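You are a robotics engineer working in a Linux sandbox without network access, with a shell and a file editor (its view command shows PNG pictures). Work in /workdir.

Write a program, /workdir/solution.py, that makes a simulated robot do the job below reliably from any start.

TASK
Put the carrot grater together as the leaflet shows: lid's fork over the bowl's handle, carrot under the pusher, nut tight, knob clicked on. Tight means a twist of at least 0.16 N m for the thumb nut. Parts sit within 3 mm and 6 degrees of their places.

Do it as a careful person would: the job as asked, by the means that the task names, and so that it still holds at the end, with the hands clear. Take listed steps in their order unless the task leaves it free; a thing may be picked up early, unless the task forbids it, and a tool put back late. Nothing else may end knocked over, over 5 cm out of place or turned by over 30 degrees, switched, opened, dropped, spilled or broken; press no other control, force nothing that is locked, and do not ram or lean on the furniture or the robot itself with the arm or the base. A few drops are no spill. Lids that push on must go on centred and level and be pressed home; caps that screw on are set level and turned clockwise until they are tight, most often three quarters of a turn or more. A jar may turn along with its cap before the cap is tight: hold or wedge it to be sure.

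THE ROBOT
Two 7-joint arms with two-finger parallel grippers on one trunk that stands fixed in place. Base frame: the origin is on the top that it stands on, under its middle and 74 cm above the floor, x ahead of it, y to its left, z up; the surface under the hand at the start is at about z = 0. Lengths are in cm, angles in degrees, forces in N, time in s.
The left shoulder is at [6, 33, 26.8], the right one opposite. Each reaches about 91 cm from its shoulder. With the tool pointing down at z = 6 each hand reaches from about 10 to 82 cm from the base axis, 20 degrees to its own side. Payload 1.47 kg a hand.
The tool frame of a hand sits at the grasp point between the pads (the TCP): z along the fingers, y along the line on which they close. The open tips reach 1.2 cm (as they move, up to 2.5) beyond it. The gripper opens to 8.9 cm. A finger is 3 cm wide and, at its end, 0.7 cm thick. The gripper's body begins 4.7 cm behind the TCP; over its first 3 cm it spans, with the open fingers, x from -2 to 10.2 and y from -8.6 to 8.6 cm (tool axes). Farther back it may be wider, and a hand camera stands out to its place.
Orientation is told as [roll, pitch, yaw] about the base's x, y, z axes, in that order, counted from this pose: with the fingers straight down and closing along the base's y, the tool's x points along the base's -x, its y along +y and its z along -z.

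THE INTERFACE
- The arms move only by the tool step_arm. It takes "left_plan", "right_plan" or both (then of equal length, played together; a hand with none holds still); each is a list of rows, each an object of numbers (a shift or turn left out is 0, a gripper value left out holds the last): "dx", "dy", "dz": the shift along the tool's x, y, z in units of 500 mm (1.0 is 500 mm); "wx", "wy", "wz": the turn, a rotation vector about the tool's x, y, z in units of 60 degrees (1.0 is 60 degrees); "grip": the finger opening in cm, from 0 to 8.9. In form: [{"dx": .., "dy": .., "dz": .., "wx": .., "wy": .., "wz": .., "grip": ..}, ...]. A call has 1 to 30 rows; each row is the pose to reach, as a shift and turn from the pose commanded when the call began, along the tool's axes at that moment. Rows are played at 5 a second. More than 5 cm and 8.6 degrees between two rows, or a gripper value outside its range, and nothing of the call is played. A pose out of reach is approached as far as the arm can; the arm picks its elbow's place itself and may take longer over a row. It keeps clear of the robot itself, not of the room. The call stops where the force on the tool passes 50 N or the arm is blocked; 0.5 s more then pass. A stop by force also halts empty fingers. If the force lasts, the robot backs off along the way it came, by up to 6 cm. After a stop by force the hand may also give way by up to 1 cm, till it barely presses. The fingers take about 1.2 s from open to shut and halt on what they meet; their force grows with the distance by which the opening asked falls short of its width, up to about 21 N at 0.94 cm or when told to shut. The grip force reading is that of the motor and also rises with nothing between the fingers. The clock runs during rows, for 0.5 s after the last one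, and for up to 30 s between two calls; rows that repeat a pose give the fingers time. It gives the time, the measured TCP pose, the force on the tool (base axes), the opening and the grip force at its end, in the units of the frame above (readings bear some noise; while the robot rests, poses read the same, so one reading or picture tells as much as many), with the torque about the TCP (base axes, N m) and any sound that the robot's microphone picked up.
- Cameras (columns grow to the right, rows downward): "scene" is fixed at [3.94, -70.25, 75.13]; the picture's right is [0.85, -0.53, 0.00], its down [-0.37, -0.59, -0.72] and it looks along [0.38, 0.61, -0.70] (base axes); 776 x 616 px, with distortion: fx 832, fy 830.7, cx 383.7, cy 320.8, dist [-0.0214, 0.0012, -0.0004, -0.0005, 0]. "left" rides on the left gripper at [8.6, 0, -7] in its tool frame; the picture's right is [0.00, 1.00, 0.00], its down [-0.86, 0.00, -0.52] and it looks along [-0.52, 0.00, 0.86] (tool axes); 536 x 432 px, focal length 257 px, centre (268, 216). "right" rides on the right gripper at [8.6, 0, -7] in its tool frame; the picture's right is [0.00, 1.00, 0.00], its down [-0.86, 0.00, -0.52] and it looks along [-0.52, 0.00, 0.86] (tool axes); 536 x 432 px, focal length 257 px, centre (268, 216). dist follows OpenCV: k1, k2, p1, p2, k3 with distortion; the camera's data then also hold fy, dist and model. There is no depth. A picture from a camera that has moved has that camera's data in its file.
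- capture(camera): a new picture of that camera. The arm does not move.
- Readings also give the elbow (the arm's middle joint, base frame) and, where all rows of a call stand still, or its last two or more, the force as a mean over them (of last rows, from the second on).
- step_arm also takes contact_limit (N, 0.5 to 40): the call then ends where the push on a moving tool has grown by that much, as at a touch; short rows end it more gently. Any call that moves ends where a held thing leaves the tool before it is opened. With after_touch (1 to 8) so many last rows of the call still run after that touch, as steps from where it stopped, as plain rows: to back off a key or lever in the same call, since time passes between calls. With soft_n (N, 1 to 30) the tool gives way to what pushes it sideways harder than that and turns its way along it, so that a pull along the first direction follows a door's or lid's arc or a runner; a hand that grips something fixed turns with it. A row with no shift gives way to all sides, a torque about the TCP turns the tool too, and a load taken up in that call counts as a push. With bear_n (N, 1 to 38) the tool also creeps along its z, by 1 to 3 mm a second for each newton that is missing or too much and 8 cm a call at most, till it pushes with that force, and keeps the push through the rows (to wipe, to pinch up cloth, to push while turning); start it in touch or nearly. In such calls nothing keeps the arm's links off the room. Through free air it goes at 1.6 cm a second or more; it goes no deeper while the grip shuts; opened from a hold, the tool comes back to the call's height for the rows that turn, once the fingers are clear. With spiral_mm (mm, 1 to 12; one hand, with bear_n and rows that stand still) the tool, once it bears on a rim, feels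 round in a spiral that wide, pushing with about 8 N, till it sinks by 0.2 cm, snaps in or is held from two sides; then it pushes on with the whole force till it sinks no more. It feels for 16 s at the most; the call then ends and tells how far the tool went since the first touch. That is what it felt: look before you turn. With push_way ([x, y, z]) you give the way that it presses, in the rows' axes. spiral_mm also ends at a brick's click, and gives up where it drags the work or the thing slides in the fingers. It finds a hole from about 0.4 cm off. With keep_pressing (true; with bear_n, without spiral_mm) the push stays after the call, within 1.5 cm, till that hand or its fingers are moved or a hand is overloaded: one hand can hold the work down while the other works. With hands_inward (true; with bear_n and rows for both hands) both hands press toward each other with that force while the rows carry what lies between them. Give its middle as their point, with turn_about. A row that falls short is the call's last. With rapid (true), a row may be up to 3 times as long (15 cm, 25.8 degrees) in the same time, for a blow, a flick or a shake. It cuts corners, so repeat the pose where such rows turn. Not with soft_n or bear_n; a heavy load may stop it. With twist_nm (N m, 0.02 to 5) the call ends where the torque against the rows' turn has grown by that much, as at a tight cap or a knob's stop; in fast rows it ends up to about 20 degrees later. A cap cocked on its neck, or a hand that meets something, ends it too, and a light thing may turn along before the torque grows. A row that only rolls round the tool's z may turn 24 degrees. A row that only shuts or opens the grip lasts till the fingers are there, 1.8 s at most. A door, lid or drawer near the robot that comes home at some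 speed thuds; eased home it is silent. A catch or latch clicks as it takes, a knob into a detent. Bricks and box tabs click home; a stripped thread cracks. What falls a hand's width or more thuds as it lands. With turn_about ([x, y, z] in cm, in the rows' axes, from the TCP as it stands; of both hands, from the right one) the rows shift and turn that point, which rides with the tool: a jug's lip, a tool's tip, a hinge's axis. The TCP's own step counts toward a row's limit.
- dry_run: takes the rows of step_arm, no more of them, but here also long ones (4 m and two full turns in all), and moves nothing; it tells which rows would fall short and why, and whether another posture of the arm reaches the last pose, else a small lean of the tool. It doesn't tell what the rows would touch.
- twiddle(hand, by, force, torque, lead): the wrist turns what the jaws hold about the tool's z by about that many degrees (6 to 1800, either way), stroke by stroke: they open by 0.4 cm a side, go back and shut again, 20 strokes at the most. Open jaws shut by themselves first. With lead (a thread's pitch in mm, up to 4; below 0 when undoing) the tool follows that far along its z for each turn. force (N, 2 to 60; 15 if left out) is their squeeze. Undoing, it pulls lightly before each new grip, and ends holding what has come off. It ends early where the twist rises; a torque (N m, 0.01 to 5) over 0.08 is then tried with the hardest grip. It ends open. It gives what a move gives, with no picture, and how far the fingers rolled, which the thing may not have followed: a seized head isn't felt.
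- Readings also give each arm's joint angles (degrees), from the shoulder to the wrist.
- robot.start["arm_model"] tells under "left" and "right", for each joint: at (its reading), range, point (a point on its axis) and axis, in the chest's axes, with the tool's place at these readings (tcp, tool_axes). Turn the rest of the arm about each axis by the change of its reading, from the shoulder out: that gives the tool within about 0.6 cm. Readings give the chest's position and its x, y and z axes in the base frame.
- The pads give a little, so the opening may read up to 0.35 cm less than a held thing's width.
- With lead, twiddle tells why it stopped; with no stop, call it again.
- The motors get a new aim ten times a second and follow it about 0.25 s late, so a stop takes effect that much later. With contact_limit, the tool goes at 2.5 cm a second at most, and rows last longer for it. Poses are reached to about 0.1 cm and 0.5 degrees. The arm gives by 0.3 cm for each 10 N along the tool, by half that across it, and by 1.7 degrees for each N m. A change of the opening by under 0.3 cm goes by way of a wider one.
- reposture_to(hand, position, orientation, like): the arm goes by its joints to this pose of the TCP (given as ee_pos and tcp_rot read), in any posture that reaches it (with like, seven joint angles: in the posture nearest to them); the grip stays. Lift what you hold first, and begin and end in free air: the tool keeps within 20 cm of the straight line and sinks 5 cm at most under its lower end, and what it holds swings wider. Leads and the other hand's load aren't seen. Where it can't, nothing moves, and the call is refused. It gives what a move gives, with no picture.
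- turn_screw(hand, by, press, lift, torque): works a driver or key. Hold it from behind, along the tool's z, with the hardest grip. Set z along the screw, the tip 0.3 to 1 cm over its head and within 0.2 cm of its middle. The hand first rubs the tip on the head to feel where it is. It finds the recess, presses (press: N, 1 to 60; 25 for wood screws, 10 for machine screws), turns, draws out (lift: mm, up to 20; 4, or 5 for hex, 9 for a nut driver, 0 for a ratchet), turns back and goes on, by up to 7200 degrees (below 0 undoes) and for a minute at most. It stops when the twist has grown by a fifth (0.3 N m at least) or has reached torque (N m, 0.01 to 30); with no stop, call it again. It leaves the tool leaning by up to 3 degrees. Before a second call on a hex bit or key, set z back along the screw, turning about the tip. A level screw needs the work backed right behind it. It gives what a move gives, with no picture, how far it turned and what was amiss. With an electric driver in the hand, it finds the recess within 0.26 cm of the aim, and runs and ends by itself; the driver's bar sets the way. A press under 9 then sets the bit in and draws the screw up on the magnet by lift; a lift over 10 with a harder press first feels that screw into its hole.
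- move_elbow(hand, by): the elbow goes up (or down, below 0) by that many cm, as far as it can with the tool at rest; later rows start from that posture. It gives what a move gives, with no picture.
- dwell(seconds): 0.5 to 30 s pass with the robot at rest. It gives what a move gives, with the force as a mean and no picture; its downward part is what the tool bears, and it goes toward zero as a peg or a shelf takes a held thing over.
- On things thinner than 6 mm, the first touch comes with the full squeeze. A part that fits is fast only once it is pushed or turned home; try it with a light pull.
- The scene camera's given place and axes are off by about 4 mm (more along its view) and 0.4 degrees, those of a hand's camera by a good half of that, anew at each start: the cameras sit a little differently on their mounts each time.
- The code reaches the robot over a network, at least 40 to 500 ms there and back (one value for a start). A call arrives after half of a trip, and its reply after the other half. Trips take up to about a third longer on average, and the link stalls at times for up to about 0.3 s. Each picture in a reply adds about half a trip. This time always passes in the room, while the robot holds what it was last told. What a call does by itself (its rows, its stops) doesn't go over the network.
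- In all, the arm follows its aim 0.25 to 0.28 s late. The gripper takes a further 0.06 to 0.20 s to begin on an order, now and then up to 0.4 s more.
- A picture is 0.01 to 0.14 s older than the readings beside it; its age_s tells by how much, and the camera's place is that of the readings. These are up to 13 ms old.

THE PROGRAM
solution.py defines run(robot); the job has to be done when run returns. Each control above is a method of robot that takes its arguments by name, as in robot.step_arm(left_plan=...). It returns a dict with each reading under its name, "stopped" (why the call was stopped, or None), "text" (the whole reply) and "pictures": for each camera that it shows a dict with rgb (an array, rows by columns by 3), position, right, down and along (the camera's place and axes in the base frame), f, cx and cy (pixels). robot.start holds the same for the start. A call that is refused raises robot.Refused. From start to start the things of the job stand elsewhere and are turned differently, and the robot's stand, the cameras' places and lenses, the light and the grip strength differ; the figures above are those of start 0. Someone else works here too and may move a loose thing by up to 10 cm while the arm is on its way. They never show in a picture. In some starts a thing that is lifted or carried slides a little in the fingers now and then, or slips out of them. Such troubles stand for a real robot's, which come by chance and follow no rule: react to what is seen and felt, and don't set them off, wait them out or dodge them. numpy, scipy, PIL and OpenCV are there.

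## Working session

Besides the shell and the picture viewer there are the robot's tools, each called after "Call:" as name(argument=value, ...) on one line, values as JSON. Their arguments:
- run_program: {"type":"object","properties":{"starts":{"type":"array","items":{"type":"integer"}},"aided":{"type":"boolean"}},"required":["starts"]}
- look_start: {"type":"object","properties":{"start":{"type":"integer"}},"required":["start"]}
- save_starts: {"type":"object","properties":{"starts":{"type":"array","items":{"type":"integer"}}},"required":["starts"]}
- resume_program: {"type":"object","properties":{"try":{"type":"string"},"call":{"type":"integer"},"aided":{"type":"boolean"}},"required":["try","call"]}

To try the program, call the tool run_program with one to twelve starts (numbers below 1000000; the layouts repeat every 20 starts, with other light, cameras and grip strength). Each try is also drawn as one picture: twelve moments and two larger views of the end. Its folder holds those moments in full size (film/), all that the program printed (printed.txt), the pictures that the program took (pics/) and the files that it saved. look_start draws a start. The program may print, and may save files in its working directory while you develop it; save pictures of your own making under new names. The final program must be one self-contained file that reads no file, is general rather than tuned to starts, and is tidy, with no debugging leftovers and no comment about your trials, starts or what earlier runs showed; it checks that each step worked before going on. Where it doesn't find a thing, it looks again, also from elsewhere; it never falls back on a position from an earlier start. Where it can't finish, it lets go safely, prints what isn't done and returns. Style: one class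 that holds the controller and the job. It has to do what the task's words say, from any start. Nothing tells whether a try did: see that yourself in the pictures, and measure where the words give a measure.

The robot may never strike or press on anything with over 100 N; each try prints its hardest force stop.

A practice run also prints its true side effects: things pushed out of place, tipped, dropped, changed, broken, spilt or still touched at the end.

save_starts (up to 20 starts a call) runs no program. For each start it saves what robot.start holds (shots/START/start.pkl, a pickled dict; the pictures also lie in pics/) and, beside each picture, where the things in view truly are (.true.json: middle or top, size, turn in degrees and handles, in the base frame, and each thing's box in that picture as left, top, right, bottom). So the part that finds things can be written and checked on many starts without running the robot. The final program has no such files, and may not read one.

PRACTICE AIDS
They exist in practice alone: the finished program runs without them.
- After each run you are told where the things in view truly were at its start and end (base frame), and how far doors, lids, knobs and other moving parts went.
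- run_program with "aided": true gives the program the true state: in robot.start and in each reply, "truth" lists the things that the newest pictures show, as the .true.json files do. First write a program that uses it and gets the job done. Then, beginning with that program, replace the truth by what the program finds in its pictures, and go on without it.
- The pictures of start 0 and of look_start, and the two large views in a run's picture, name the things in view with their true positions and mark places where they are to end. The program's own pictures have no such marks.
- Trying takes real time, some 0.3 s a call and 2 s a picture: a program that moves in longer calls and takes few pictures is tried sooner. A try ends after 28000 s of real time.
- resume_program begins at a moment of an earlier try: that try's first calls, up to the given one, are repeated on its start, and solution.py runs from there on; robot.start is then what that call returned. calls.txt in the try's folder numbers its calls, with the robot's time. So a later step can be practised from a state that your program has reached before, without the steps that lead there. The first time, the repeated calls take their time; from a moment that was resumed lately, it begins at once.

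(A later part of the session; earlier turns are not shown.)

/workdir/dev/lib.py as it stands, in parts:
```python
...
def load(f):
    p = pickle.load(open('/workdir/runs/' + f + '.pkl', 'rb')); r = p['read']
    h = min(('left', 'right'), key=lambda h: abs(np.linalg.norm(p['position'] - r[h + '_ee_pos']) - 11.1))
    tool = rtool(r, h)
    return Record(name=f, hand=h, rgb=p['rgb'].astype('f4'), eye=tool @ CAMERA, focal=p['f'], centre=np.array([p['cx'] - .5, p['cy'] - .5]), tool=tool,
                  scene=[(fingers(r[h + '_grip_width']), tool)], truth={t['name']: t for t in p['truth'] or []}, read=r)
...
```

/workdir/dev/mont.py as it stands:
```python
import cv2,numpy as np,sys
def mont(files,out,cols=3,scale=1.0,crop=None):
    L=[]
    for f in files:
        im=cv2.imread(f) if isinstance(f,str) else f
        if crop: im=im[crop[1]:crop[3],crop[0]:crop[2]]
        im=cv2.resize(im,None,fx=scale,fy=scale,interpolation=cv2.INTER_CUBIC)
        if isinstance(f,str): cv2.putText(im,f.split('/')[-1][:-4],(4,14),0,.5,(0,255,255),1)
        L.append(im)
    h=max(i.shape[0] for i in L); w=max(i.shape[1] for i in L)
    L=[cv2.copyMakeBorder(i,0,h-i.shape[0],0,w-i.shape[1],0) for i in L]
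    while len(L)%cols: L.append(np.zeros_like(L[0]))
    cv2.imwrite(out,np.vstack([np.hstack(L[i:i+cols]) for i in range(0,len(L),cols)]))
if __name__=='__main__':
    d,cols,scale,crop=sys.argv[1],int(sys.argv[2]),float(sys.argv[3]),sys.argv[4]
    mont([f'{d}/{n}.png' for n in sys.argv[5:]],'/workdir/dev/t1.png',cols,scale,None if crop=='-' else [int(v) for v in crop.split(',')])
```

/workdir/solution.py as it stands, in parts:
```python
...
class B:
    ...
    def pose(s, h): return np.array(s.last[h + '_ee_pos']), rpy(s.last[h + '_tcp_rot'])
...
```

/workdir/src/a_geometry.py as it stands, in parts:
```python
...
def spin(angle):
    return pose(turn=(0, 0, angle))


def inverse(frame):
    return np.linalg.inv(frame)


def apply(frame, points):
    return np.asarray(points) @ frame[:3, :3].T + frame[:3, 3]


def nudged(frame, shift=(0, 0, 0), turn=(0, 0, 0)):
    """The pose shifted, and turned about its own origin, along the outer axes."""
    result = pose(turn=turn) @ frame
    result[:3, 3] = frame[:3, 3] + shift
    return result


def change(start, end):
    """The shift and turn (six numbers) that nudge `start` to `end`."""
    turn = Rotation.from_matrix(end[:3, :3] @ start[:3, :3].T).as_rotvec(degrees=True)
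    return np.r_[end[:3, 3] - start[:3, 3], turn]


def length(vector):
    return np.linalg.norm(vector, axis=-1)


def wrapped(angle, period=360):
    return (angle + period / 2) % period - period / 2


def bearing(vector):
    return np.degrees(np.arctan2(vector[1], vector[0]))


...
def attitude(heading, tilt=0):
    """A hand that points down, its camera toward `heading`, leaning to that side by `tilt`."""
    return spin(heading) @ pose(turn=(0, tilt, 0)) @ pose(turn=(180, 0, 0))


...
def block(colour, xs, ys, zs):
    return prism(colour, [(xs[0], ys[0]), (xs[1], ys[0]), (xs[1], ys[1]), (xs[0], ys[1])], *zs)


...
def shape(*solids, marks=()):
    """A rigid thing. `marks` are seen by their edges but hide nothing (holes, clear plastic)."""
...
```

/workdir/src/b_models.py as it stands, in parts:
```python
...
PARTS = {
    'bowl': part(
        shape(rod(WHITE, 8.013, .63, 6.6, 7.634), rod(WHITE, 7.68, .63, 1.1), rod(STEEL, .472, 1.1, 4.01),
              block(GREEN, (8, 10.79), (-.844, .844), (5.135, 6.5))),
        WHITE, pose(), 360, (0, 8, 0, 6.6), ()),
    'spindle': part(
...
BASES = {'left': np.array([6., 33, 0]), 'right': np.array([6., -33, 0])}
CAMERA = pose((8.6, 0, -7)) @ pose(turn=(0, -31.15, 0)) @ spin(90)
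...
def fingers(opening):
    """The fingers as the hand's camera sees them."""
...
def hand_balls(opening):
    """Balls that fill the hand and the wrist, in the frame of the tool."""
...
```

View /workdir/dev/t1.png

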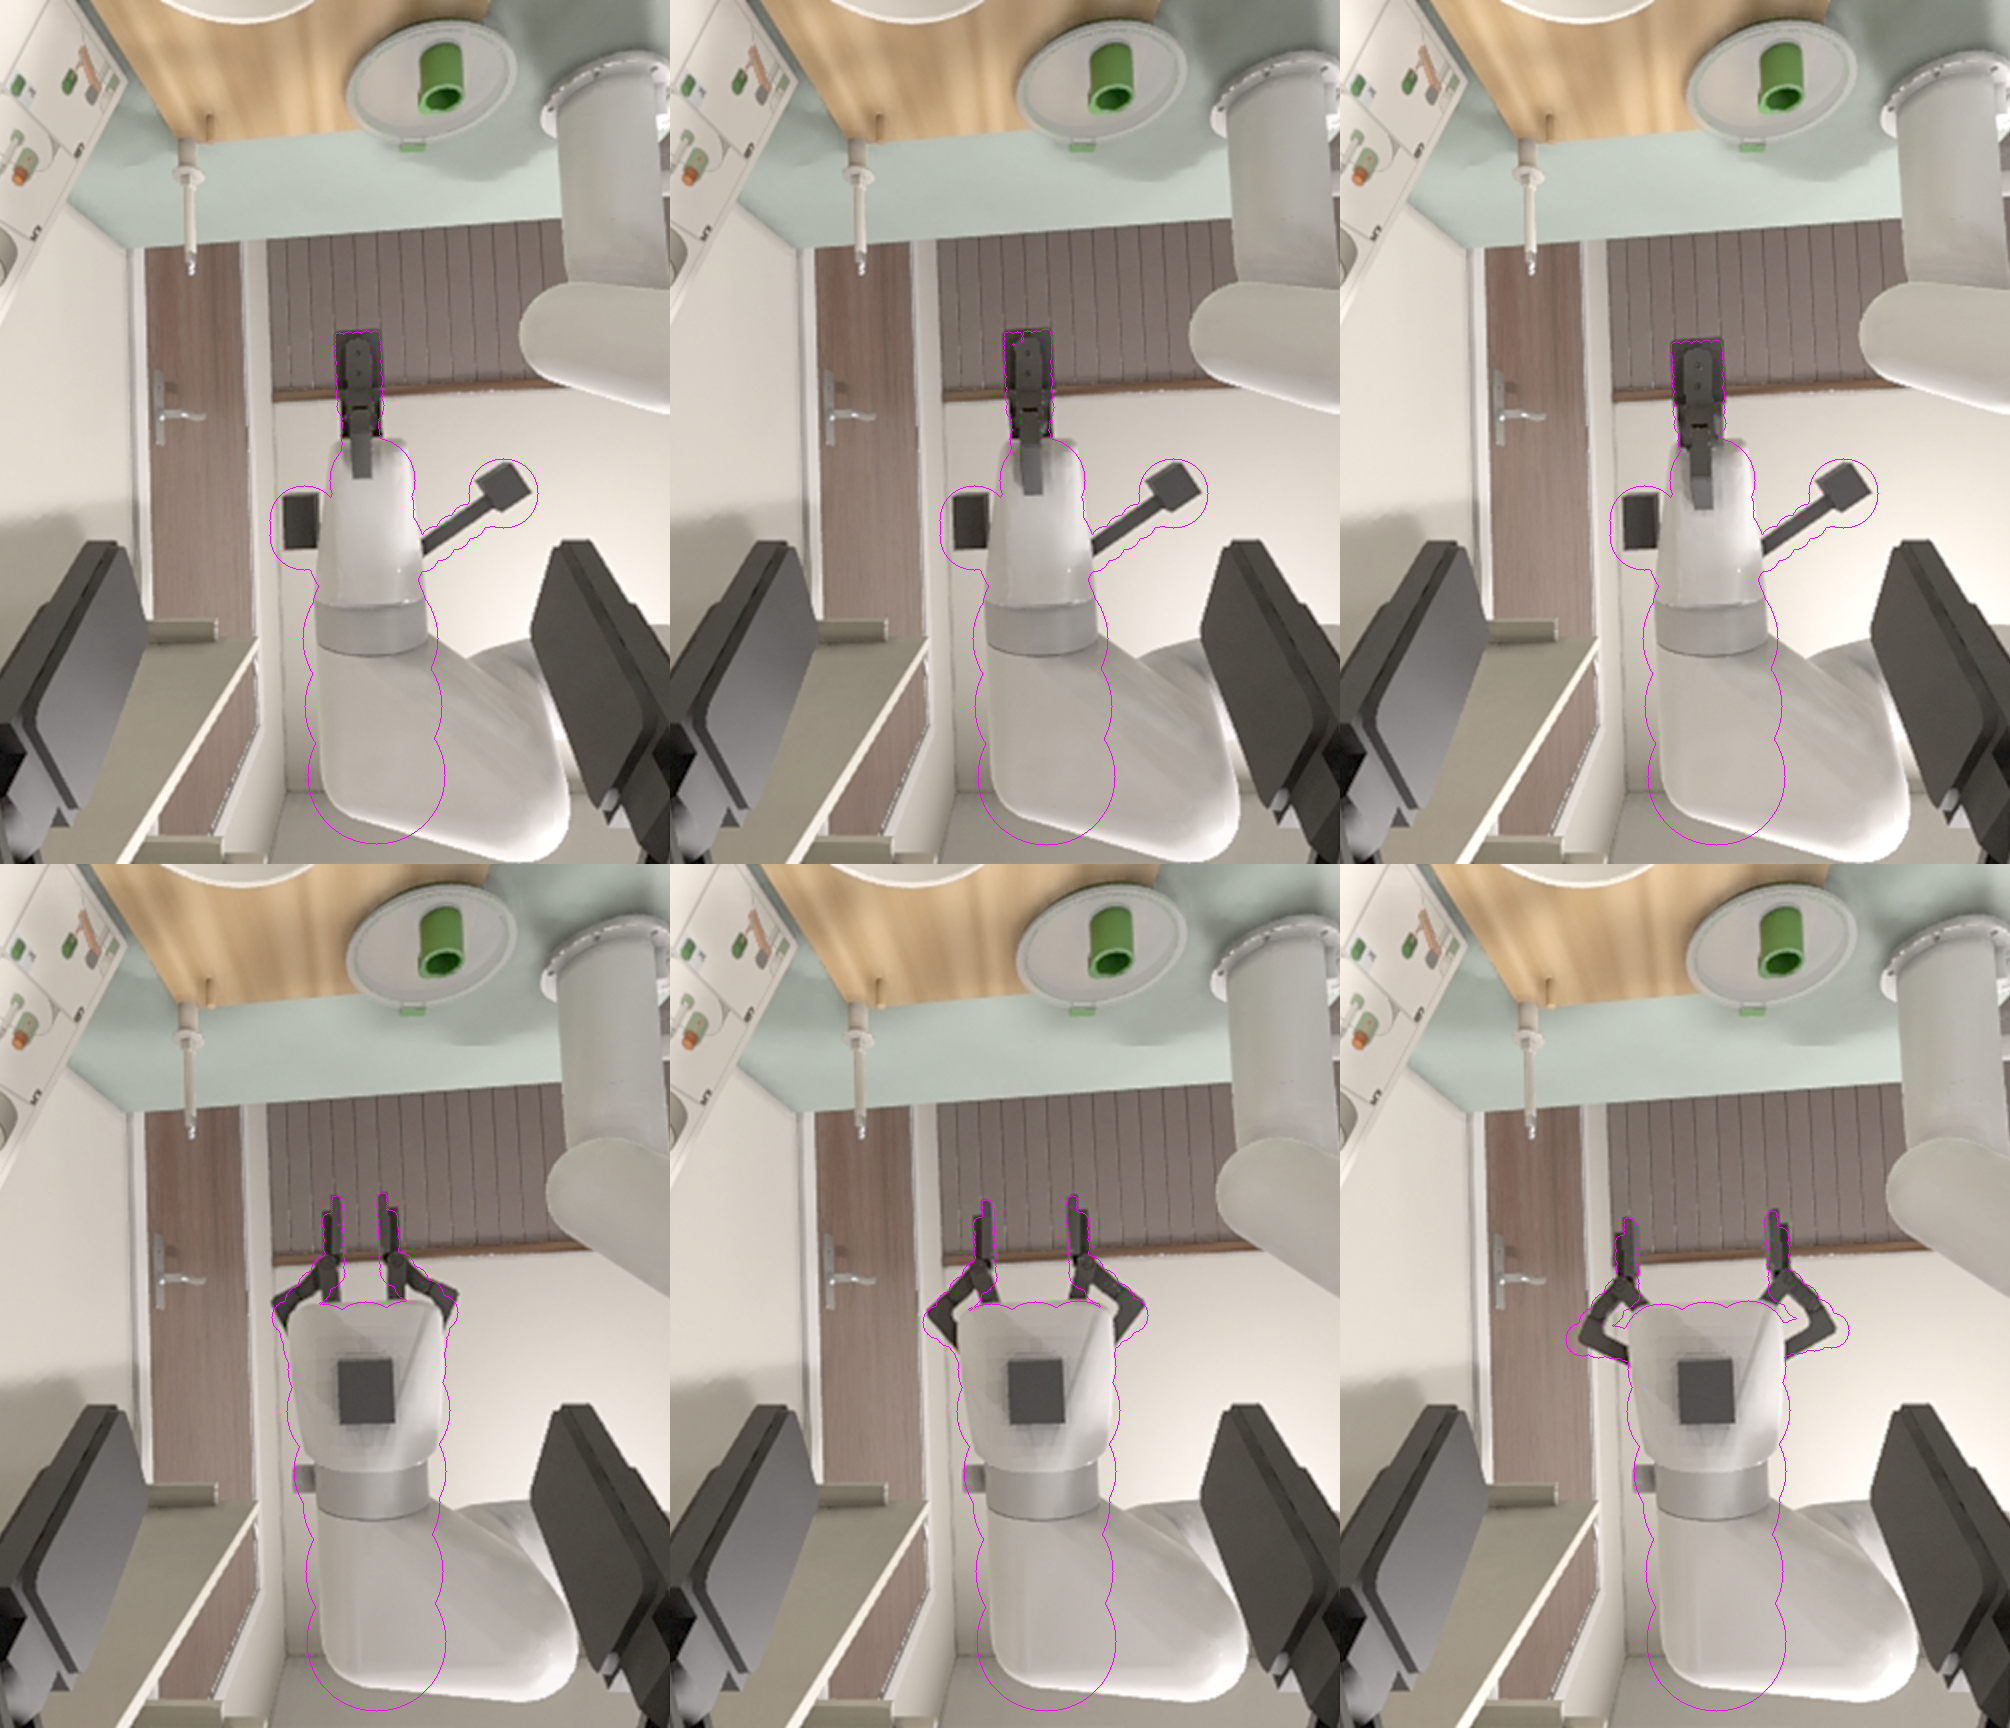

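```bash
cd /workdir; cat >> src/b_models.py <<'E'


ROOM = shape(block(NOTHING, (-12, 74), (-80, 80), (-3, 0)), block(NOTHING, (74, 80), (-80, 80), (0, 120)),
             block(NOTHING, (46, 74), (-80, 80), (65, 120)), rod(FINGER, 6, 0, 100))
ARM_FOOT = shape(rod(FINGER, 6.4, 0, 1.5), rod(FINGER, 5, 1.5, 16), rod(FINGER, 7, 16, 30))
FIXTURES = [(ROOM, pose())] + [(ARM_FOOT, pose(base)) for base in BASES.values()]
E
cat > src/d_planning.py <<'E'

# ---------------------------------------------------------------- routes

def polar(hand, tool):
    """A tool pose as its arm sees it: radius, azimuth, height, the wrist's roll and two leans."""
    upright = tool @ attitude(0)
    heading = 2 * bearing(Rotation.from_matrix(upright[:3, :3]).as_quat()[:1:-1])
    offset = tool[:3, 3] - BASES[hand]
    return np.r_[length(offset[:2]), bearing(offset), offset[2], wrapped(heading - bearing(offset)),
                 change(pose(), spin(-heading) @ upright)[3:5]]


def from_polar(hand, values):
    radius, azimuth, height, roll, *leans = values
    return (pose(BASES[hand], (0, 0, azimuth)) @ pose((radius, 0, height), (0, 0, roll))
            @ pose(turn=(*leans, 0)) @ attitude(0))


def swing(hand, start, end, step):
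    """Poses round the arm's foot from `start` to `end`, about `step` apart, that begin and end gently."""
    first = polar(hand, start)
    way = polar(hand, end) - first
    distance = length([way[0], way[2], np.radians(way[1]) * max(first[0], first[0] + way[0])])
    turn = abs(way[1] + way[3]) + length(way[4:])
    shares = np.linspace(0, 1, int(max(distance / step, turn / (2.2 + step))) + 2)[1:]
    return [from_polar(hand, first + way * share ** 2 * (3 - 2 * share)) for share in shares]


def line(start, end, step):
    """Poses along the straight way from `start` to `end`, at most `step` apart."""
    way = change(start, end)
    count = int(max(length(way[:3]) / step, length(way[3:]) / 4)) + 1
    return [nudged(start, *(way * share).reshape(2, 3)) for share in np.linspace(0, 1, count + 1)[1:]]


def rows(start, poses):
    """The poses as rows of step_arm."""
    steps = [change(pose(), inverse(start) @ place) / (50, 50, 50, 60, 60, 60) for place in poses]
    return [dict(zip(('dx', 'dy', 'dz', 'wx', 'wy', 'wz'), step.tolist())) for step in steps]


def gap(centres, radii, scene):
    """The least distance between some balls and a scene, up to 5 cm."""
    least = 5.
    for form, place in scene:
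        local = apply(inverse(place), centres)
        near = length(local - form.middle) < form.radius + radii + least
        for solid in form.solids if near.any() else ():
            least = min(least, (solid.distance(local[near]) - radii[near]).min())
    return least


def clearance(hand, tools, balls, scene):
    """The least distance between a scene and the balls of a hand, with its wrist, at some poses."""
    tools = np.reshape(tools, (-1, 4, 4))
    centres = tools[:, None, :3, 3] + balls[:, :3] @ tools[:, :3, :3].transpose(0, 2, 1)
    axis = tools[:, :3, 2]
    wrist = tools[:, :3, 3] - 27 * axis
    inward = BASES[hand] + 50 * UP - wrist
    inward -= axis * (inward * axis).sum(axis=1)[:, None]
    housing = wrist + 7.6 * inward / length(inward)[:, None]
    return gap(np.r_[centres.reshape(-1, 3), housing],
               np.r_[np.tile(balls[:, 3], len(tools)), np.full(len(tools), 5.5)], scene)


def strain(hand, tool):
    """How awkward a pose is for an arm: about 1 when it is hard, and endless out of reach."""
    radius, azimuth, _, roll, _, _ = polar(hand, tool)
    wrist = apply(tool, (0, 0, -27)) - BASES[hand]
    outward = tool[:3, 2] @ spin(azimuth)[:3, 0]
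    if abs(roll) > 160 or abs(azimuth) > 110 or length(wrist - 27 * UP) > 70 or length(wrist[:2]) < 12:
        return np.inf
    return ((roll / 150) ** 4 + (max(25 - length(wrist[:2]), 0) / 10) ** 2
            + (max(length(wrist - 27 * UP) - 45, 0) / 22) ** 2 + (max(outward - .4, 0) / .4) ** 2)


def viewpoint(spot, distance, heading, tilt):
    """The tool pose whose camera looks straight at `spot`."""
    return pose(spot) @ attitude(heading, tilt) @ pose(-CAMERA[:3, 3] - distance * CAMERA[:3, 2])
E
cat > src/f_job.py <<'E'

# ---------------------------------------------------------------- the job

class GraterJob:
    def __init__(self, robot):
        self.robot, self.readings = robot, robot.start
        self.aim = {hand: self.tool(hand) for hand in BASES}
        self.mount = dict.fromkeys(BASES, CAMERA)

    def tool(self, hand):
        turn = Rotation.from_euler('xyz', self.readings[hand + '_tcp_rot'], degrees=True)
        return pose(self.readings[hand + '_ee_pos'], turn.as_rotvec(degrees=True)) @ attitude(180)

    def opening(self, hand):
        return self.readings[hand + '_grip_width']

    def play(self, hand, poses, **options):
        """Moves a hand through the poses. Tells whether it got to the last one."""
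        poses = list(poses) + [poses[-1]]
        for first in range(0, len(poses), 30):
            chunk, start = poses[first:first + 30], self.aim[hand]
            self.readings = self.robot.step_arm(**{hand + '_plan': rows(start, chunk)}, **options)
            error = change(chunk[-1], self.tool(hand))
            if self.readings['stopped'] or length(error[:3]) > .8 or length(error[3:]) > 3:
                self.aim[hand] = self.tool(hand)
                return False
            self.aim[hand] = nudged(chunk[-1], *(.2 * error).reshape(2, 3))
        return True

    def look(self, hand):
        picture, tool = self.robot.capture(camera=hand)['pictures'][hand], self.tool(hand)
        return Record(hand=hand, rgb=np.float32(picture['rgb']), tool=tool, eye=tool @ self.mount[hand],
                      focal=picture['f'], centre=np.array([picture['cx'], picture['cy']]) - .5,
                      scene=[(fingers(self.opening(hand)), tool)])
E
cat > dev/build.py <<'E'
import sys, glob
s = ''.join(open(f).read() + '\n' for f in sorted(glob.glob('/workdir/src/[a-z]_*.py'))).rstrip('\n') + '\n'
for t in sys.argv[1:]: s += '\n\n' + open(f'/workdir/dev/{t}.py').read()
open('/workdir/solution.py', 'w').write(s)
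E
cat > dev/t_survey.py <<'E'
import pickle, time
np.set_printoptions(precision=2, suppress=True, linewidth=200)
def run(robot):
    j = GraterJob(robot); t0 = time.time()
    def shot(hand, name):
        out = robot.capture(camera=hand); p = dict(out['pictures'][hand]); p['truth'] = out.get('truth')
        p['read'] = {k: v for k, v in j.readings.items() if k not in ('pictures', 'text', 'truth', 'arm_model')}
        pickle.dump(p, open(name + '.pkl', 'wb')); return out
    def go(hand, T):
        ok = j.play(hand, swing(hand, j.aim[hand], T, 3))
        print(hand, T[:3, 3], polar(hand, T), ok, j.readings[hand + '_joint angles'], j.readings['time'], round(time.time() - t0))
    park = {h: from_polar(h, (32, s * 50, 32, 0, 0, 0)) for h, s in (('left', 1), ('right', -1))}
    go('left', park['left'])
    for hand, spots in (('right', [((42, -5), 20, -31), ((18, -10), 30, -10), ((45, -35), 0, -31), ((20, -42), -20, 0)]), ('left', [((48, 35), 0, -31), ((50, 8), -40, -31), ((22, 8), -30, -10), ((22, 35), 0, 0)])):
        for i, (xy, heading, tilt) in enumerate(spots):
            go(hand, viewpoint((*xy, 0), 37, heading, tilt)); out = shot(hand, f's{hand[0]}{i}')
            for t in out['truth']:
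                if t['name'] == 'grater bowl': bowl = np.array(t['centre']) + (0, 1.4, 1.5)
        for i, (roll, tilt, d) in enumerate([(-100, -10, 20), (-30, -31, 18), (30, 10, 21), (100, -10, 20)]):
            T = viewpoint(bowl, d, bearing(bowl - BASES[hand]) + roll, tilt)
            if i == 0: go(hand, nudged(T, (0, 0, 12)))
            c = clearance(hand, T, hand_balls(8.9), [(PARTS['bowl'].form, pose(bowl - (0, 0, 4.8)))])
            T = nudged(T, (0, 0, max(0, 20 - T[2, 3])))
            go(hand, T); shot(hand, f'c{hand[0]}{i}')
        go(hand, nudged(T, (0, 0, 10))); go(hand, park[hand])
E
python3 dev/build.py t_survey; python3 - <<'E'
exec(open('/workdir/solution.py').read())
for hand, spots in (('right', [((42, -5), 20, -31), ((18, -10), 30, -10), ((45, -35), 0, -31), ((20, -42), -20, 0)]), ('left', [((48, 35), 0, -31), ((50, 8), -40, -31), ((22, 8), -30, -10), ((22, 35), 0, 0)])):
    for xy, h, t in spots:
        T = viewpoint((*xy, 0), 37, h, t); print(T[:3, 3], polar(hand, T), strain(hand, T), clearance(hand, T, hand_balls(8.9), FIXTURES), np.abs(from_polar(hand, polar(hand, T)) - T).max())
print(attitude(180))
E
```

```text
[38.55 -6.26 26.57] [ 42.13  39.41  26.57 -19.41  -0.   -31.  ] 0.04626345872519594 5.0 7.105427357601002e-15
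[23.28 -6.95 26.12] [ 31.26  56.44  26.12 -26.44  -0.   -10.  ] 0.0009654875432422571 5.0 3.552713678800501e-15
[ 41.33 -35.    26.57] [ 35.39  -3.24  26.57   3.24  -0.   -31.  ] 0.20280175781534587 5.0 2.220446049250313e-16
[ 29.9  -45.6   24.67] [ 27.02 -27.8   24.67   7.8   -0.    -0.  ] 7.3232193662098175e-06 5.0 3.552713678800501e-15
[44.33 35.   26.57] [ 38.38   2.99  26.57  -2.99  -0.   -31.  ] 0.08414634558274293 5.0 3.552713678800501e-15
[47.19 10.36 26.57] [ 47.   -28.8   26.57 -11.2   -0.   -31.  ] 0.06923231891325603 5.0 7.105427357601002e-15
[27.28  4.95 26.12] [ 35.21 -52.81  26.12  22.81  -0.   -10.  ] 0.0005350349557049774 5.0 4.440892098500626e-15
[32.54 35.   24.67] [26.61  4.31 24.67 -4.31 -0.    0.  ] 6.814003349060903e-07 5.0 7.105427357601002e-15
[[-1.  0.  0.  0.]
 [ 0.  1.  0.  0.]
 [ 0.  0. -1.  0.]
 [ 0.  0.  0.  1.]]
```

Call:
run_program(starts=[0,1,2,3], aided=true)

```text
start 0: the program ran to its end; ended at 99 s after 42 calls; force stops 0; side effects: none; picture: runs/027_start0/film.png
truly, at the start (base frame, cm): drive spindle middle [52.2, 33.5, 8.7], turned 103.0 degrees; grating disc middle [41.7, -26.9, 1.8], turned -39.0 degrees; grater lid middle [25.4, 27.6, 3.7], turned 84.0 degrees; carrot piece middle [17.2, -26.6, 1.3], turned 88.0 degrees; food pusher middle [24.1, 3.8, 3.2], turned -155.0 degrees; crank arm middle [22.9, -9.0, 2.3], turned 55.0 degrees; thumb nut middle [50.5, -2.7, 1.7], turned 158.0 degrees; crank knob middle [25.2, -30.8, 1.5], turned 59.0 degrees; grater bowl middle [39.2, 1.6, 4.3], turned -90.0 degrees; grater board middle [37.2, 3.0, 1.9], turned -90.0 degrees; leaflet middle [64.2, 3.0, 13.3], turned -90.0 degrees
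truly, at the end (base frame, cm): drive spindle middle [52.2, 33.5, 8.7], turned 103.0 degrees; grating disc middle [41.7, -26.9, 1.8], turned -39.0 degrees; grater lid middle [25.4, 27.6, 3.7], turned 84.0 degrees; carrot piece middle [17.2, -26.6, 1.3], turned 88.0 degrees; food pusher middle [24.1, 3.8, 3.2], turned -155.0 degrees; crank arm middle [22.9, -9.0, 2.3], turned 55.0 degrees; thumb nut middle [50.5, -2.7, 1.7], turned 158.0 degrees; crank knob middle [25.2, -30.8, 1.5], turned 59.0 degrees
  -3.24  26.57   3.24  -0.   -31.  ] True [-4.5, -48.2, 0.3, 161.4, 4.5, 36.0, -7.3] 20.6 16
right [ 29.9  -45.6   24.67] [ 27.02 -27.8   24.67   7.8   -0.    -0.  ] True [-21.4, -42.4, -5.4, 149.3, -3.7, 72.9, -4.2] 23.5 19
right [39.18  3.03 28.07] [  48.98   47.36   28.07 -100.04   -0.    -10.  ] True [-0.4, 7.1, 55.1, 103.0, -15.8, 76.4, 111.6] 29.0 24
right [39.18  3.03 20.  ] [  48.98   47.36   20.   -100.04   -0.    -10.  ] True [-1.8, 12.5, 56.8, 112.4, -22.0, 65.5, 117.5] 30.4 26
right [35.65  1.89 20.  ] [ 45.79  49.64  20.   -32.33  -0.   -31.  ] True [9.5, -18.9, 44.6, 146.4, -13.8, 22.9, 49.7] 34.9 30
right [40.11  7.03 20.  ] [52.59 49.57 20.   27.75 -0.   10.  ] True [25.4, 21.9, 30.9, 95.0, -15.1, 75.9, -16.6] 39.8 34
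right [39.23  2.98 20.  ] [ 48.98  47.27  20.   100.04  -0.   -10.  ] True [6.3, 9.2, 38.9, 113.0, 4.3, 62.2, -104.6] 44.4 39
right [39.23  2.98 30.  ] [ 48.98  47.27  30.   100.04  -0.   -10.  ] True [5.8, 5.4, 38.8, 99.8, 6.3, 78.4, -104.2] 46.1 42
right [ 26.57 -57.51  32.  ] [ 32. -50.  32.   0.  -0.  -0.] True [-55.1, -31.1, 3.8, 130.5, 2.0, 80.6, -2.3] 55.5 50
left [44.33 35.   26.57] [ 38.38   2.99  26.57  -2.99  -0.   -31.  ] True [1.6, -40.4, -5.3, 157.3, -3.5, 32.2, -0.9] 59.5 53
left [47.19 10.36 26.57] [ 47.   -28.8   26.57 -11.2   -0.   -31.  ] True [31.9, -19.5, -4.3, 142.5, 10.4, 27.0, -20.6] 62.4 58
left [27.28  4.95 26.12] [ 35.21 -52.81  26.12  22.81  -0.   -10.  ] True [33.5, -34.0, 19.0, 143.4, 7.9, 59.8, 16.5] 64.9 61
left [32.54 35.   24.67] [26.61  4.31 24.67 -4.31 -0.    0.  ] True [8.7, -43.8, -10.5, 150.0, -7.5, 73.2, 3.2] 68.4 65
left [39.23  3.02 28.07] [  44.75  -42.05   28.07 -100.05   -0.    -10.  ] True [52.1, -4.1, -14.4, 112.5, 9.2, 74.0, -107.2] 75.9 72
left [39.23  3.02 20.  ] [  44.75  -42.05   20.   -100.05   -0.    -10.  ] True [51.6, -0.7, -13.6, 122.1, 11.1, 61.6, -109.8] 77.3 73
left [38.06  6.54 20.  ] [ 41.57 -39.54  20.   -32.56  -0.   -31.  ] True [47.2, -22.7, -12.8, 153.0, 30.4, 27.5, -62.3] 81.8 78
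left [43.24  2.13 20.  ] [ 48.37 -39.65  20.    27.55  -0.    10.  ] True [29.1, 11.0, 9.3, 106.9, 2.6, 71.1, 25.2] 86.7 84
left [39.18  2.97 20.  ] [ 44.75 -42.15  20.   100.05  -0.   -10.  ] True [33.9, -0.7, 12.6, 122.4, -11.0, 61.3, 109.9] 91.3 89
left [39.18  2.97 30.  ] [ 44.75 -42.15  30.   100.05  -0.   -10.  ] True [33.6, -4.2, 12.9, 109.7, -9.1, 77.1, 106.5] 93.0 92
left [26.57 57.51 32.  ] [32. 50. 32.  0. -0.  0.] True [3.6, -42.6, -37.2, 129.1, -24.4, 87.5, 25.6] 98.8 97

start 1: the program ran to its end; ended at 116 s after 42 calls; force stops 0; side effects: none; picture: runs/027_start1/film.png
truly, at the start (base frame, cm): drive spindle middle [51.2, 11.0, 8.7], turned 2.0 degrees; grating disc middle [36.5, -30.0, 1.5], turned 78.0 degrees; grater lid middle [38.5, 33.3, 3.7], turned -26.0 degrees; carrot piece middle [23.0, -5.3, 2.9], turned 38.0 degrees; food pusher middle [55.4, 35.5, 2.2], turned -99.0 degrees; crank arm middle [23.3, -13.1, 2.3], turned -100.0 degrees; thumb nut middle [17.2, -22.7, 0.7], turned -166.0 degrees; crank knob middle [28.3, -6.0, 2.5], turned -113.0 degrees; leaflet middle [64.9, 1.8, 13.3], turned -90.0 degrees; grater bowl middle [39.2, 1.6, 4.3], turned -90.0 degrees; grater board middle [37.2, 3.0, 1.9], turned -90.0 degrees
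truly, at the end (base frame, cm): drive spindle middle [51.2, 11.0, 8.7], turned 2.0 degrees; grating disc middle [36.5, -30.0, 1.5], turned 78.0 degrees; grater lid middle [38.5, 33.3, 3.7], turned -26.0 degrees; carrot piece middle [23.0, -5.3, 2.9], turned 38.0 degrees; crank arm middle [23.3, -13.1, 2.3], turned -100.0 degrees; thumb nut middle [17.2, -22.7, 0.7], turned -166.0 degrees; crank knob middle [28.3, -6.0, 2.5], turned -113.0 degrees
  3.24  -0.   -31.  ] True [-14.2, -48.3, 9.7, 160.7, 16.9, 37.4, -16.5] 23.1 17
right [ 29.9  -45.6   24.67] [ 27.02 -27.8   24.67   7.8   -0.    -0.  ] True [-32.7, -41.9, 3.9, 149.3, 2.7, 72.4, -10.8] 26.8 21
right [39.18  3.03 28.07] [  48.98   47.36   28.07 -100.04   -0.    -10.  ] True [-57.3, -16.3, 100.8, 103.2, 6.6, 75.0, 94.6] 33.2 26
right [39.18  3.03 20.  ] [  48.98   47.36   20.   -100.04   -0.    -10.  ] True [-61.6, -20.9, 106.4, 113.0, 11.4, 62.8, 92.9] 34.9 29
right [35.65  1.89 20.  ] [ 45.79  49.64  20.   -32.33  -0.   -31.  ] True [2.9, -21.4, 51.6, 146.7, -5.8, 22.2, 44.0] 40.3 33
right [40.11  7.03 20.  ] [52.59 49.57 20.   27.75 -0.   10.  ] True [19.9, 23.1, 37.7, 95.3, -17.9, 76.3, -15.0] 46.1 38
right [39.23  2.98 20.  ] [ 48.98  47.27  20.   100.04  -0.   -10.  ] True [-2.7, 10.4, 48.5, 113.2, 2.3, 61.9, -103.0] 51.5 44
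right [39.23  2.98 30.  ] [ 48.98  47.27  30.   100.04  -0.   -10.  ] True [-3.3, 5.9, 48.7, 100.6, 5.4, 77.6, -103.3] 54.0 47
right [ 26.57 -57.51  32.  ] [ 32. -50.  32.   0.  -0.  -0.] True [-64.1, -32.1, 10.7, 130.5, 5.8, 81.0, -5.9] 64.0 56
left [44.33 35.   26.57] [ 38.38   2.99  26.57  -2.99  -0.   -31.  ] True [2.3, -40.1, -6.1, 157.1, -4.0, 31.9, -0.5] 68.5 60
left [47.19 10.36 26.57] [ 47.   -28.8   26.57 -11.2   -0.   -31.  ] True [32.8, -19.9, -5.3, 142.8, 10.4, 26.9, -20.9] 72.2 64
left [27.28  4.95 26.12] [ 35.21 -52.81  26.12  22.81  -0.   -10.  ] True [33.9, -33.5, 18.3, 142.9, 7.3, 60.0, 17.0] 75.5 68
left [32.54 35.   24.67] [26.61  4.31 24.67 -4.31 -0.    0.  ] True [9.4, -43.4, -10.7, 149.4, -7.6, 73.8, 3.8] 79.9 72
left [39.23  3.02 28.07] [  44.75  -42.05   28.07 -100.05   -0.    -10.  ] True [54.6, -4.1, -16.8, 112.6, 8.9, 74.1, -106.9] 88.5 81
left [39.23  3.02 20.  ] [  44.75  -42.05   20.   -100.05   -0.    -10.  ] True [53.8, -0.8, -16.2, 122.4, 10.9, 61.4, -110.0] 90.3 83
left [38.06  6.54 20.  ] [ 41.57 -39.54  20.   -32.56  -0.   -31.  ] True [48.9, -22.7, -14.3, 153.0, 29.2, 27.1, -61.4] 95.6 88
left [43.24  2.13 20.  ] [ 48.37 -39.65  20.    27.55  -0.    10.  ] True [30.6, 10.9, 7.7, 107.1, 3.1, 70.8, 24.8] 101.4 94
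left [39.18  2.97 20.  ] [ 44.75 -42.15  20.   100.05  -0.   -10.  ] True [35.4, -0.3, 11.1, 121.9, -10.8, 61.5, 109.6] 106.8 100
left [39.18  2.97 30.  ] [ 44.75 -42.15  30.   100.05  -0.   -10.  ] True [35.1, -4.7, 11.6, 110.0, -9.0, 77.2, 106.7] 109.3 103
left [26.57 57.51 32.  ] [32. 50. 32.  0. -0.  0.] True [4.0, -43.3, -37.2, 129.5, -24.9, 87.4, 26.4] 115.4 108

start 2: the program ran to its end; ended at 109 s after 44 calls; force stops 0; side effects: none; picture: runs/027_start2/film.png
truly, at the start (base frame, cm): drive spindle middle [57.3, 16.3, 7.7], turned 97.0 degrees; grating disc middle [35.1, -36.3, 1.8], turned -56.0 degrees; grater lid middle [25.7, 13.1, 3.7], turned -63.0 degrees; carrot piece middle [16.2, -32.2, 1.9], turned 121.0 degrees; food pusher middle [48.5, 18.9, 3.2], turned -99.0 degrees; crank arm middle [25.1, -13.5, 2.3], turned -134.0 degrees; thumb nut middle [18.3, -18.4, 0.7], turned 43.0 degrees; crank knob middle [21.9, -40.8, 2.5], turned -85.0 degrees; grater bowl middle [39.2, -13.4, 4.3], turned -90.0 degrees; grater board middle [37.2, -12.0, 1.9], turned -90.0 degrees; leaflet middle [64.2, -12.0, 13.3], turned -90.0 degrees
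truly, at the end (base frame, cm): drive spindle middle [57.3, 16.3, 7.7], turned 97.0 degrees; grating disc middle [35.1, -36.3, 1.8], turned -56.0 degrees; grater lid middle [25.7, 13.1, 3.7], turned -63.0 degrees; carrot piece middle [16.2, -32.2, 1.9], turned 121.0 degrees; food pusher middle [48.5, 18.9, 3.2], turned -99.0 degrees; crank arm middle [25.1, -13.5, 2.3], turned -134.0 degrees; thumb nut middle [18.3, -18.4, 0.7], turned 43.0 degrees; crank knob middle [21.9, -40.8, 2.5], turned -85.0 degrees
1.  ] True [-2.1, -48.4, -2.1, 161.7, 1.1, 35.6, -4.8] 25.7 19
right [ 29.9  -45.6   24.67] [ 27.02 -27.8   24.67   7.8   -0.    -0.  ] True [-17.1, -42.2, -8.7, 149.0, -5.9, 73.1, -1.9] 28.9 22
right [ 39.19 -11.97  28.07] [  39.29   32.37   28.07 -100.05   -0.    -10.  ] True [-14.7, -21.8, 45.5, 123.3, 5.6, 73.6, 94.5] 33.1 26
right [ 39.19 -11.97  20.  ] [  39.29   32.37   20.   -100.05   -0.    -10.  ] True [-15.5, -17.2, 49.8, 133.4, 3.7, 59.9, 98.5] 34.6 28
right [ 35.48 -12.15  20.  ] [ 36.11  35.27  20.   -32.95  -0.   -31.  ] True [13.8, -40.5, 31.9, 163.3, 0.2, 28.3, 41.3] 39.3 32
right [41.12 -8.34 20.  ] [42.91 35.08 20.   27.24 -0.   10.  ] True [27.3, 1.2, 10.0, 118.9, -4.6, 69.1, -23.0] 44.5 37
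right [ 39.23 -12.03  20.  ] [ 39.29  32.26  20.   100.05  -0.   -10.  ] True [29.1, -10.7, -1.9, 133.1, 10.7, 60.8, -110.5] 49.2 42
right [ 39.23 -12.03  30.  ] [ 39.29  32.26  30.   100.05  -0.   -10.  ] True [28.7, -14.5, -1.9, 120.2, 9.4, 77.3, -107.7] 51.2 44
right [ 26.57 -57.51  32.  ] [ 32. -50.  32.   0.  -0.  -0.] True [-30.3, -32.5, -14.9, 130.3, -7.8, 81.3, 7.8] 60.2 53
left [44.33 35.   26.57] [ 38.38   2.99  26.57  -2.99  -0.   -31.  ] True [-0.6, -40.2, -3.0, 157.3, -0.3, 31.9, -3.4] 64.3 57
left [47.19 10.36 26.57] [ 47.   -28.8   26.57 -11.2   -0.   -31.  ] True [28.8, -19.7, -1.3, 142.6, 12.9, 27.3, -22.3] 67.5 61
left [27.28  4.95 26.12] [ 35.21 -52.81  26.12  22.81  -0.   -10.  ] True [30.4, -34.3, 21.1, 143.0, 9.6, 60.2, 15.0] 70.2 64
left [32.54 35.   24.67] [26.61  4.31 24.67 -4.31 -0.    0.  ] True [5.1, -43.4, -7.7, 149.7, -5.5, 73.3, 0.9] 74.0 68
left [ 39.23 -11.98  28.07] [  55.93  -53.54   28.07 -100.04   -0.    -10.  ] True [47.8, 18.1, 2.0, 85.3, 9.6, 79.1, -105.9] 82.3 77
left [ 39.23 -11.98  20.  ] [  55.93  -53.54   20.   -100.04   -0.    -10.  ] True [47.4, 20.0, 2.8, 95.6, 9.4, 67.2, -107.4] 83.9 78
left [38.78 -8.3  20.  ] [ 52.73 -51.56  20.   -32.02  -0.   -31.  ] True [45.5, -0.1, 2.5, 130.8, 38.3, 29.0, -66.2] 88.6 83
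left [ 42.99 -13.65  20.  ] [ 59.54 -51.59  20.    28.01  -0.    10.  ] True [52.7, 34.6, -4.2, 72.3, 6.7, 82.4, 24.0] 93.8 89
left [ 39.17 -12.03  20.  ] [ 55.93 -53.62  20.   100.04  -0.   -10.  ] True [70.5, 20.7, -15.5, 95.7, -4.6, 66.4, 104.0] 98.6 94
left [ 39.17 -12.03  30.  ] [ 55.93 -53.62  30.   100.04  -0.   -10.  ] True [69.8, 18.4, -15.0, 82.5, -5.0, 81.7, 102.5] 100.5 97
left [26.57 57.51 32.  ] [32. 50. 32.  0. -0.  0.] True [19.0, -52.2, -43.9, 128.0, -33.4, 93.9, 35.9] 109.2 105

start 3: the program ran to its end; ended at 66 s after 41 calls; force stops 0; side effects: none; picture: runs/027_start3/film.png
truly, at the start (base frame, cm): drive spindle middle [51.4, 31.1, 7.7], turned -13.0 degrees; grating disc middle [44.2, -30.2, 1.8], turned -18.0 degrees; grater lid middle [29.2, 21.6, 3.7], turned -107.0 degrees; carrot piece middle [17.4, -30.2, 1.3], turned 100.0 degrees; food pusher middle [55.6, 24.6, 2.2], turned -179.0 degrees; crank arm middle [15.3, -12.0, 1.3], turned -23.0 degrees; thumb nut middle [33.8, -17.8, 1.7], turned 154.0 degrees; crank knob middle [24.4, -35.3, 1.5], turned -168.0 degrees; grater bowl middle [39.2, -3.4, 4.3], turned -90.0 degrees; leaflet middle [64.2, -2.0, 13.3], turned -90.0 degrees; grater board middle [37.2, -2.0, 1.9], turned -90.0 degrees
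truly, at the end (base frame, cm): drive spindle middle [51.4, 31.1, 7.7], turned -13.0 degrees; grating disc middle [44.2, -30.2, 1.8], turned -18.0 degrees; grater lid middle [29.2, 21.6, 3.7], turned -107.0 degrees; carrot piece middle [17.4, -30.2, 1.3], turned 100.0 degrees; food pusher middle [55.6, 24.6, 2.2], turned -179.0 degrees; crank arm middle [15.3, -12.0, 1.3], turned -23.0 degrees; thumb nut middle [33.8, -17.8, 1.7], turned 154.0 degrees; crank knob middle [24.4, -35.3, 1.5], turned -168.0 degrees
ght [ 29.9  -45.6   24.67] [ 27.02 -27.8   24.67   7.8   -0.    -0.  ] True [-23.1, -42.1, -4.1, 149.2, -2.6, 72.7, -5.1] 21.0 17
right [39.18 -1.97 28.07] [  45.43   43.08   28.07 -100.05   -0.    -10.  ] True [-17.7, -6.6, 62.8, 111.7, -3.8, 73.2, 102.8] 26.0 21
right [39.18 -1.97 20.  ] [  45.43   43.08   20.   -100.05   -0.    -10.  ] True [-17.0, 1.0, 64.6, 121.3, -12.1, 61.4, 110.6] 27.4 23
right [35.58 -2.84 20.  ] [ 42.24  45.56  20.   -32.52  -0.   -31.  ] True [10.3, -27.4, 41.9, 153.0, -3.5, 23.5, 43.0] 32.0 27
right [40.41  1.95 20.  ] [49.05 45.45 20.   27.58 -0.   10.  ] True [24.6, 13.7, 25.1, 104.5, -10.3, 72.7, -19.4] 37.1 32
right [39.23 -2.02 20.  ] [ 45.43  42.99  20.   100.05  -0.   -10.  ] True [14.9, 0.6, 23.7, 120.9, 10.9, 61.4, -110.0] 41.7 37
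right [39.23 -2.02 30.  ] [ 45.43  42.99  30.   100.05  -0.   -10.  ] True [14.6, -3.6, 22.9, 108.4, 11.3, 77.9, -108.3] 43.5 39
right [ 26.57 -57.51  32.  ] [ 32. -50.  32.   0.  -0.  -0.] True [-43.3, -31.3, -5.2, 130.2, -2.6, 80.9, 2.7] 53.0 47
left [44.33 35.   26.57] [ 38.38   2.99  26.57  -2.99  -0.   -31.  ] False [117.1, -102.9, -20.4, 116.6, -58.6, 156.4, -175.7] 54.2 49
left [47.19 10.36 26.57] [ 47.   -28.8   26.57 -11.2   -0.   -31.  ] False [117.1, -102.9, -20.4, 116.6, -58.6, 156.4, -175.7] 55.6 52
left [27.28  4.95 26.12] [ 35.21 -52.81  26.12  22.81  -0.   -10.  ] False [117.1, -102.9, -20.4, 116.6, -58.6, 156.4, -175.7] 56.8 55
left [32.54 35.   24.67] [26.61  4.31 24.67 -4.31 -0.    0.  ] False [117.1, -102.9, -20.4, 116.6, -58.6, 156.4, -175.7] 58.0 58
left [39.23 -1.98 28.07] [  48.25  -46.47   28.07 -100.04   -0.    -10.  ] False [117.1, -102.9, -20.4, 116.6, -58.6, 156.4, -175.7] 59.4 61
left [39.23 -1.98 20.  ] [  48.25  -46.47   20.   -100.04   -0.    -10.  ] False [117.1, -102.9, -20.4, 116.6, -58.6, 156.4, -175.7] 60.7 63
left [38.33  1.62 20.  ] [ 45.06 -44.15  20.   -32.37  -0.   -31.  ] False [117.1, -102.9, -20.4, 116.6, -58.6, 156.4, -175.7] 61.9 66
left [43.16 -3.17 20.  ] [ 51.86 -44.23  20.    27.72  -0.    10.  ] False [117.1, -102.9, -20.4, 116.6, -58.6, 156.4, -175.7] 63.1 68
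left [39.18 -2.03 20.  ] [ 48.25 -46.56  20.   100.04  -0.   -10.  ] False [117.1, -102.9, -20.4, 116.6, -58.6, 156.4, -175.7] 64.3 70
left [39.18 -2.03 30.  ] [ 48.25 -46.56  30.   100.04  -0.   -10.  ] False [117.1, -102.9, -20.4, 116.6, -58.6, 156.4, -175.7] 65.3 73
left [26.57 57.51 32.  ] [32. 50. 32.  0. -0.  0.] False [117.1, -102.9, -20.4, 116.6, -58.6, 156.4, -175.7] 66.4 74
```

```bash
cd /workdir; ls -la --time-style=full-iso runs/027_start*/printed.txt runs/027_start*/sr0.pkl; head -3 runs/027_start3/printed.txt; python3 - <<'E'
exec(open('/workdir/dev/lib.py').read())
st = pickle.load(open('shots/3/start.pkl','rb')); print(st['left_joint angles'], st['arm_model']['left']['axis'][6], st['arm_model']['right']['axis'][6])
L = [load(f'027_start1/{n}').rgb[..., ::-1].astype('u1') for n in 'sr0 sr1 sr2 sr3 sl0 sl1 sl2 sl3 cr0 cr1 cr2 cr3'.split()]
mont(L, 'dev/t1.png', 4)
E
```

```text
-rw-r--r-- 1 agent agent   2900 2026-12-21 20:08:13.748786842 +0000 runs/027_start0/printed.txt
-rw-r--r-- 1 agent agent 697619 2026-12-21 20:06:48.160294484 +0000 runs/027_start0/sr0.pkl
-rw-r--r-- 1 agent agent   2915 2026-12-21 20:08:26.476787280 +0000 runs/027_start1/printed.txt
-rw-r--r-- 1 agent agent 697619 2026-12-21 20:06:50.171592142 +0000 runs/027_start1/sr0.pkl
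-rw-r--r-- 1 agent agent   2932 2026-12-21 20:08:23.892787191 +0000 runs/027_start2/printed.txt
-rw-r--r-- 1 agent agent 697619 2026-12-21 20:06:52.484784041 +0000 runs/027_start2/sr0.pkl
-rw-r--r-- 1 agent agent   2998 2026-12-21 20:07:52.004786092 +0000 runs/027_start3/printed.txt
-rw-r--r-- 1 agent agent 697619 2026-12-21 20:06:47.432783867 +0000 runs/027_start3/sr0.pkl
left [26.57 57.51 32.  ] [32. 50. 32.  0. -0.  0.] False [117.1, -102.9, -20.5, 116.6, -58.5, 156.4, -175.2] 3.2 2
right [38.55 -6.26 26.57] [ 42.13  39.41  26.57 -19.41  -0.   -31.  ] True [6.5, -35.9, 35.7, 149.2, 17.2, 32.7, 9.6] 12.1 8
right [23.28 -6.95 26.12] [ 31.26  56.44  26.12 -26.44  -0.   -10.  ] True [21.7, -47.3, 29.9, 147.9, 20.5, 66.4, 7.9] 14.3 11
[64.2, -51.2, -38.4, 126.2, -29.3, 97.0, -146.1] [-0.0006, -0.0004, 1.0] [0.0002, 0.0001, -1.0]
```

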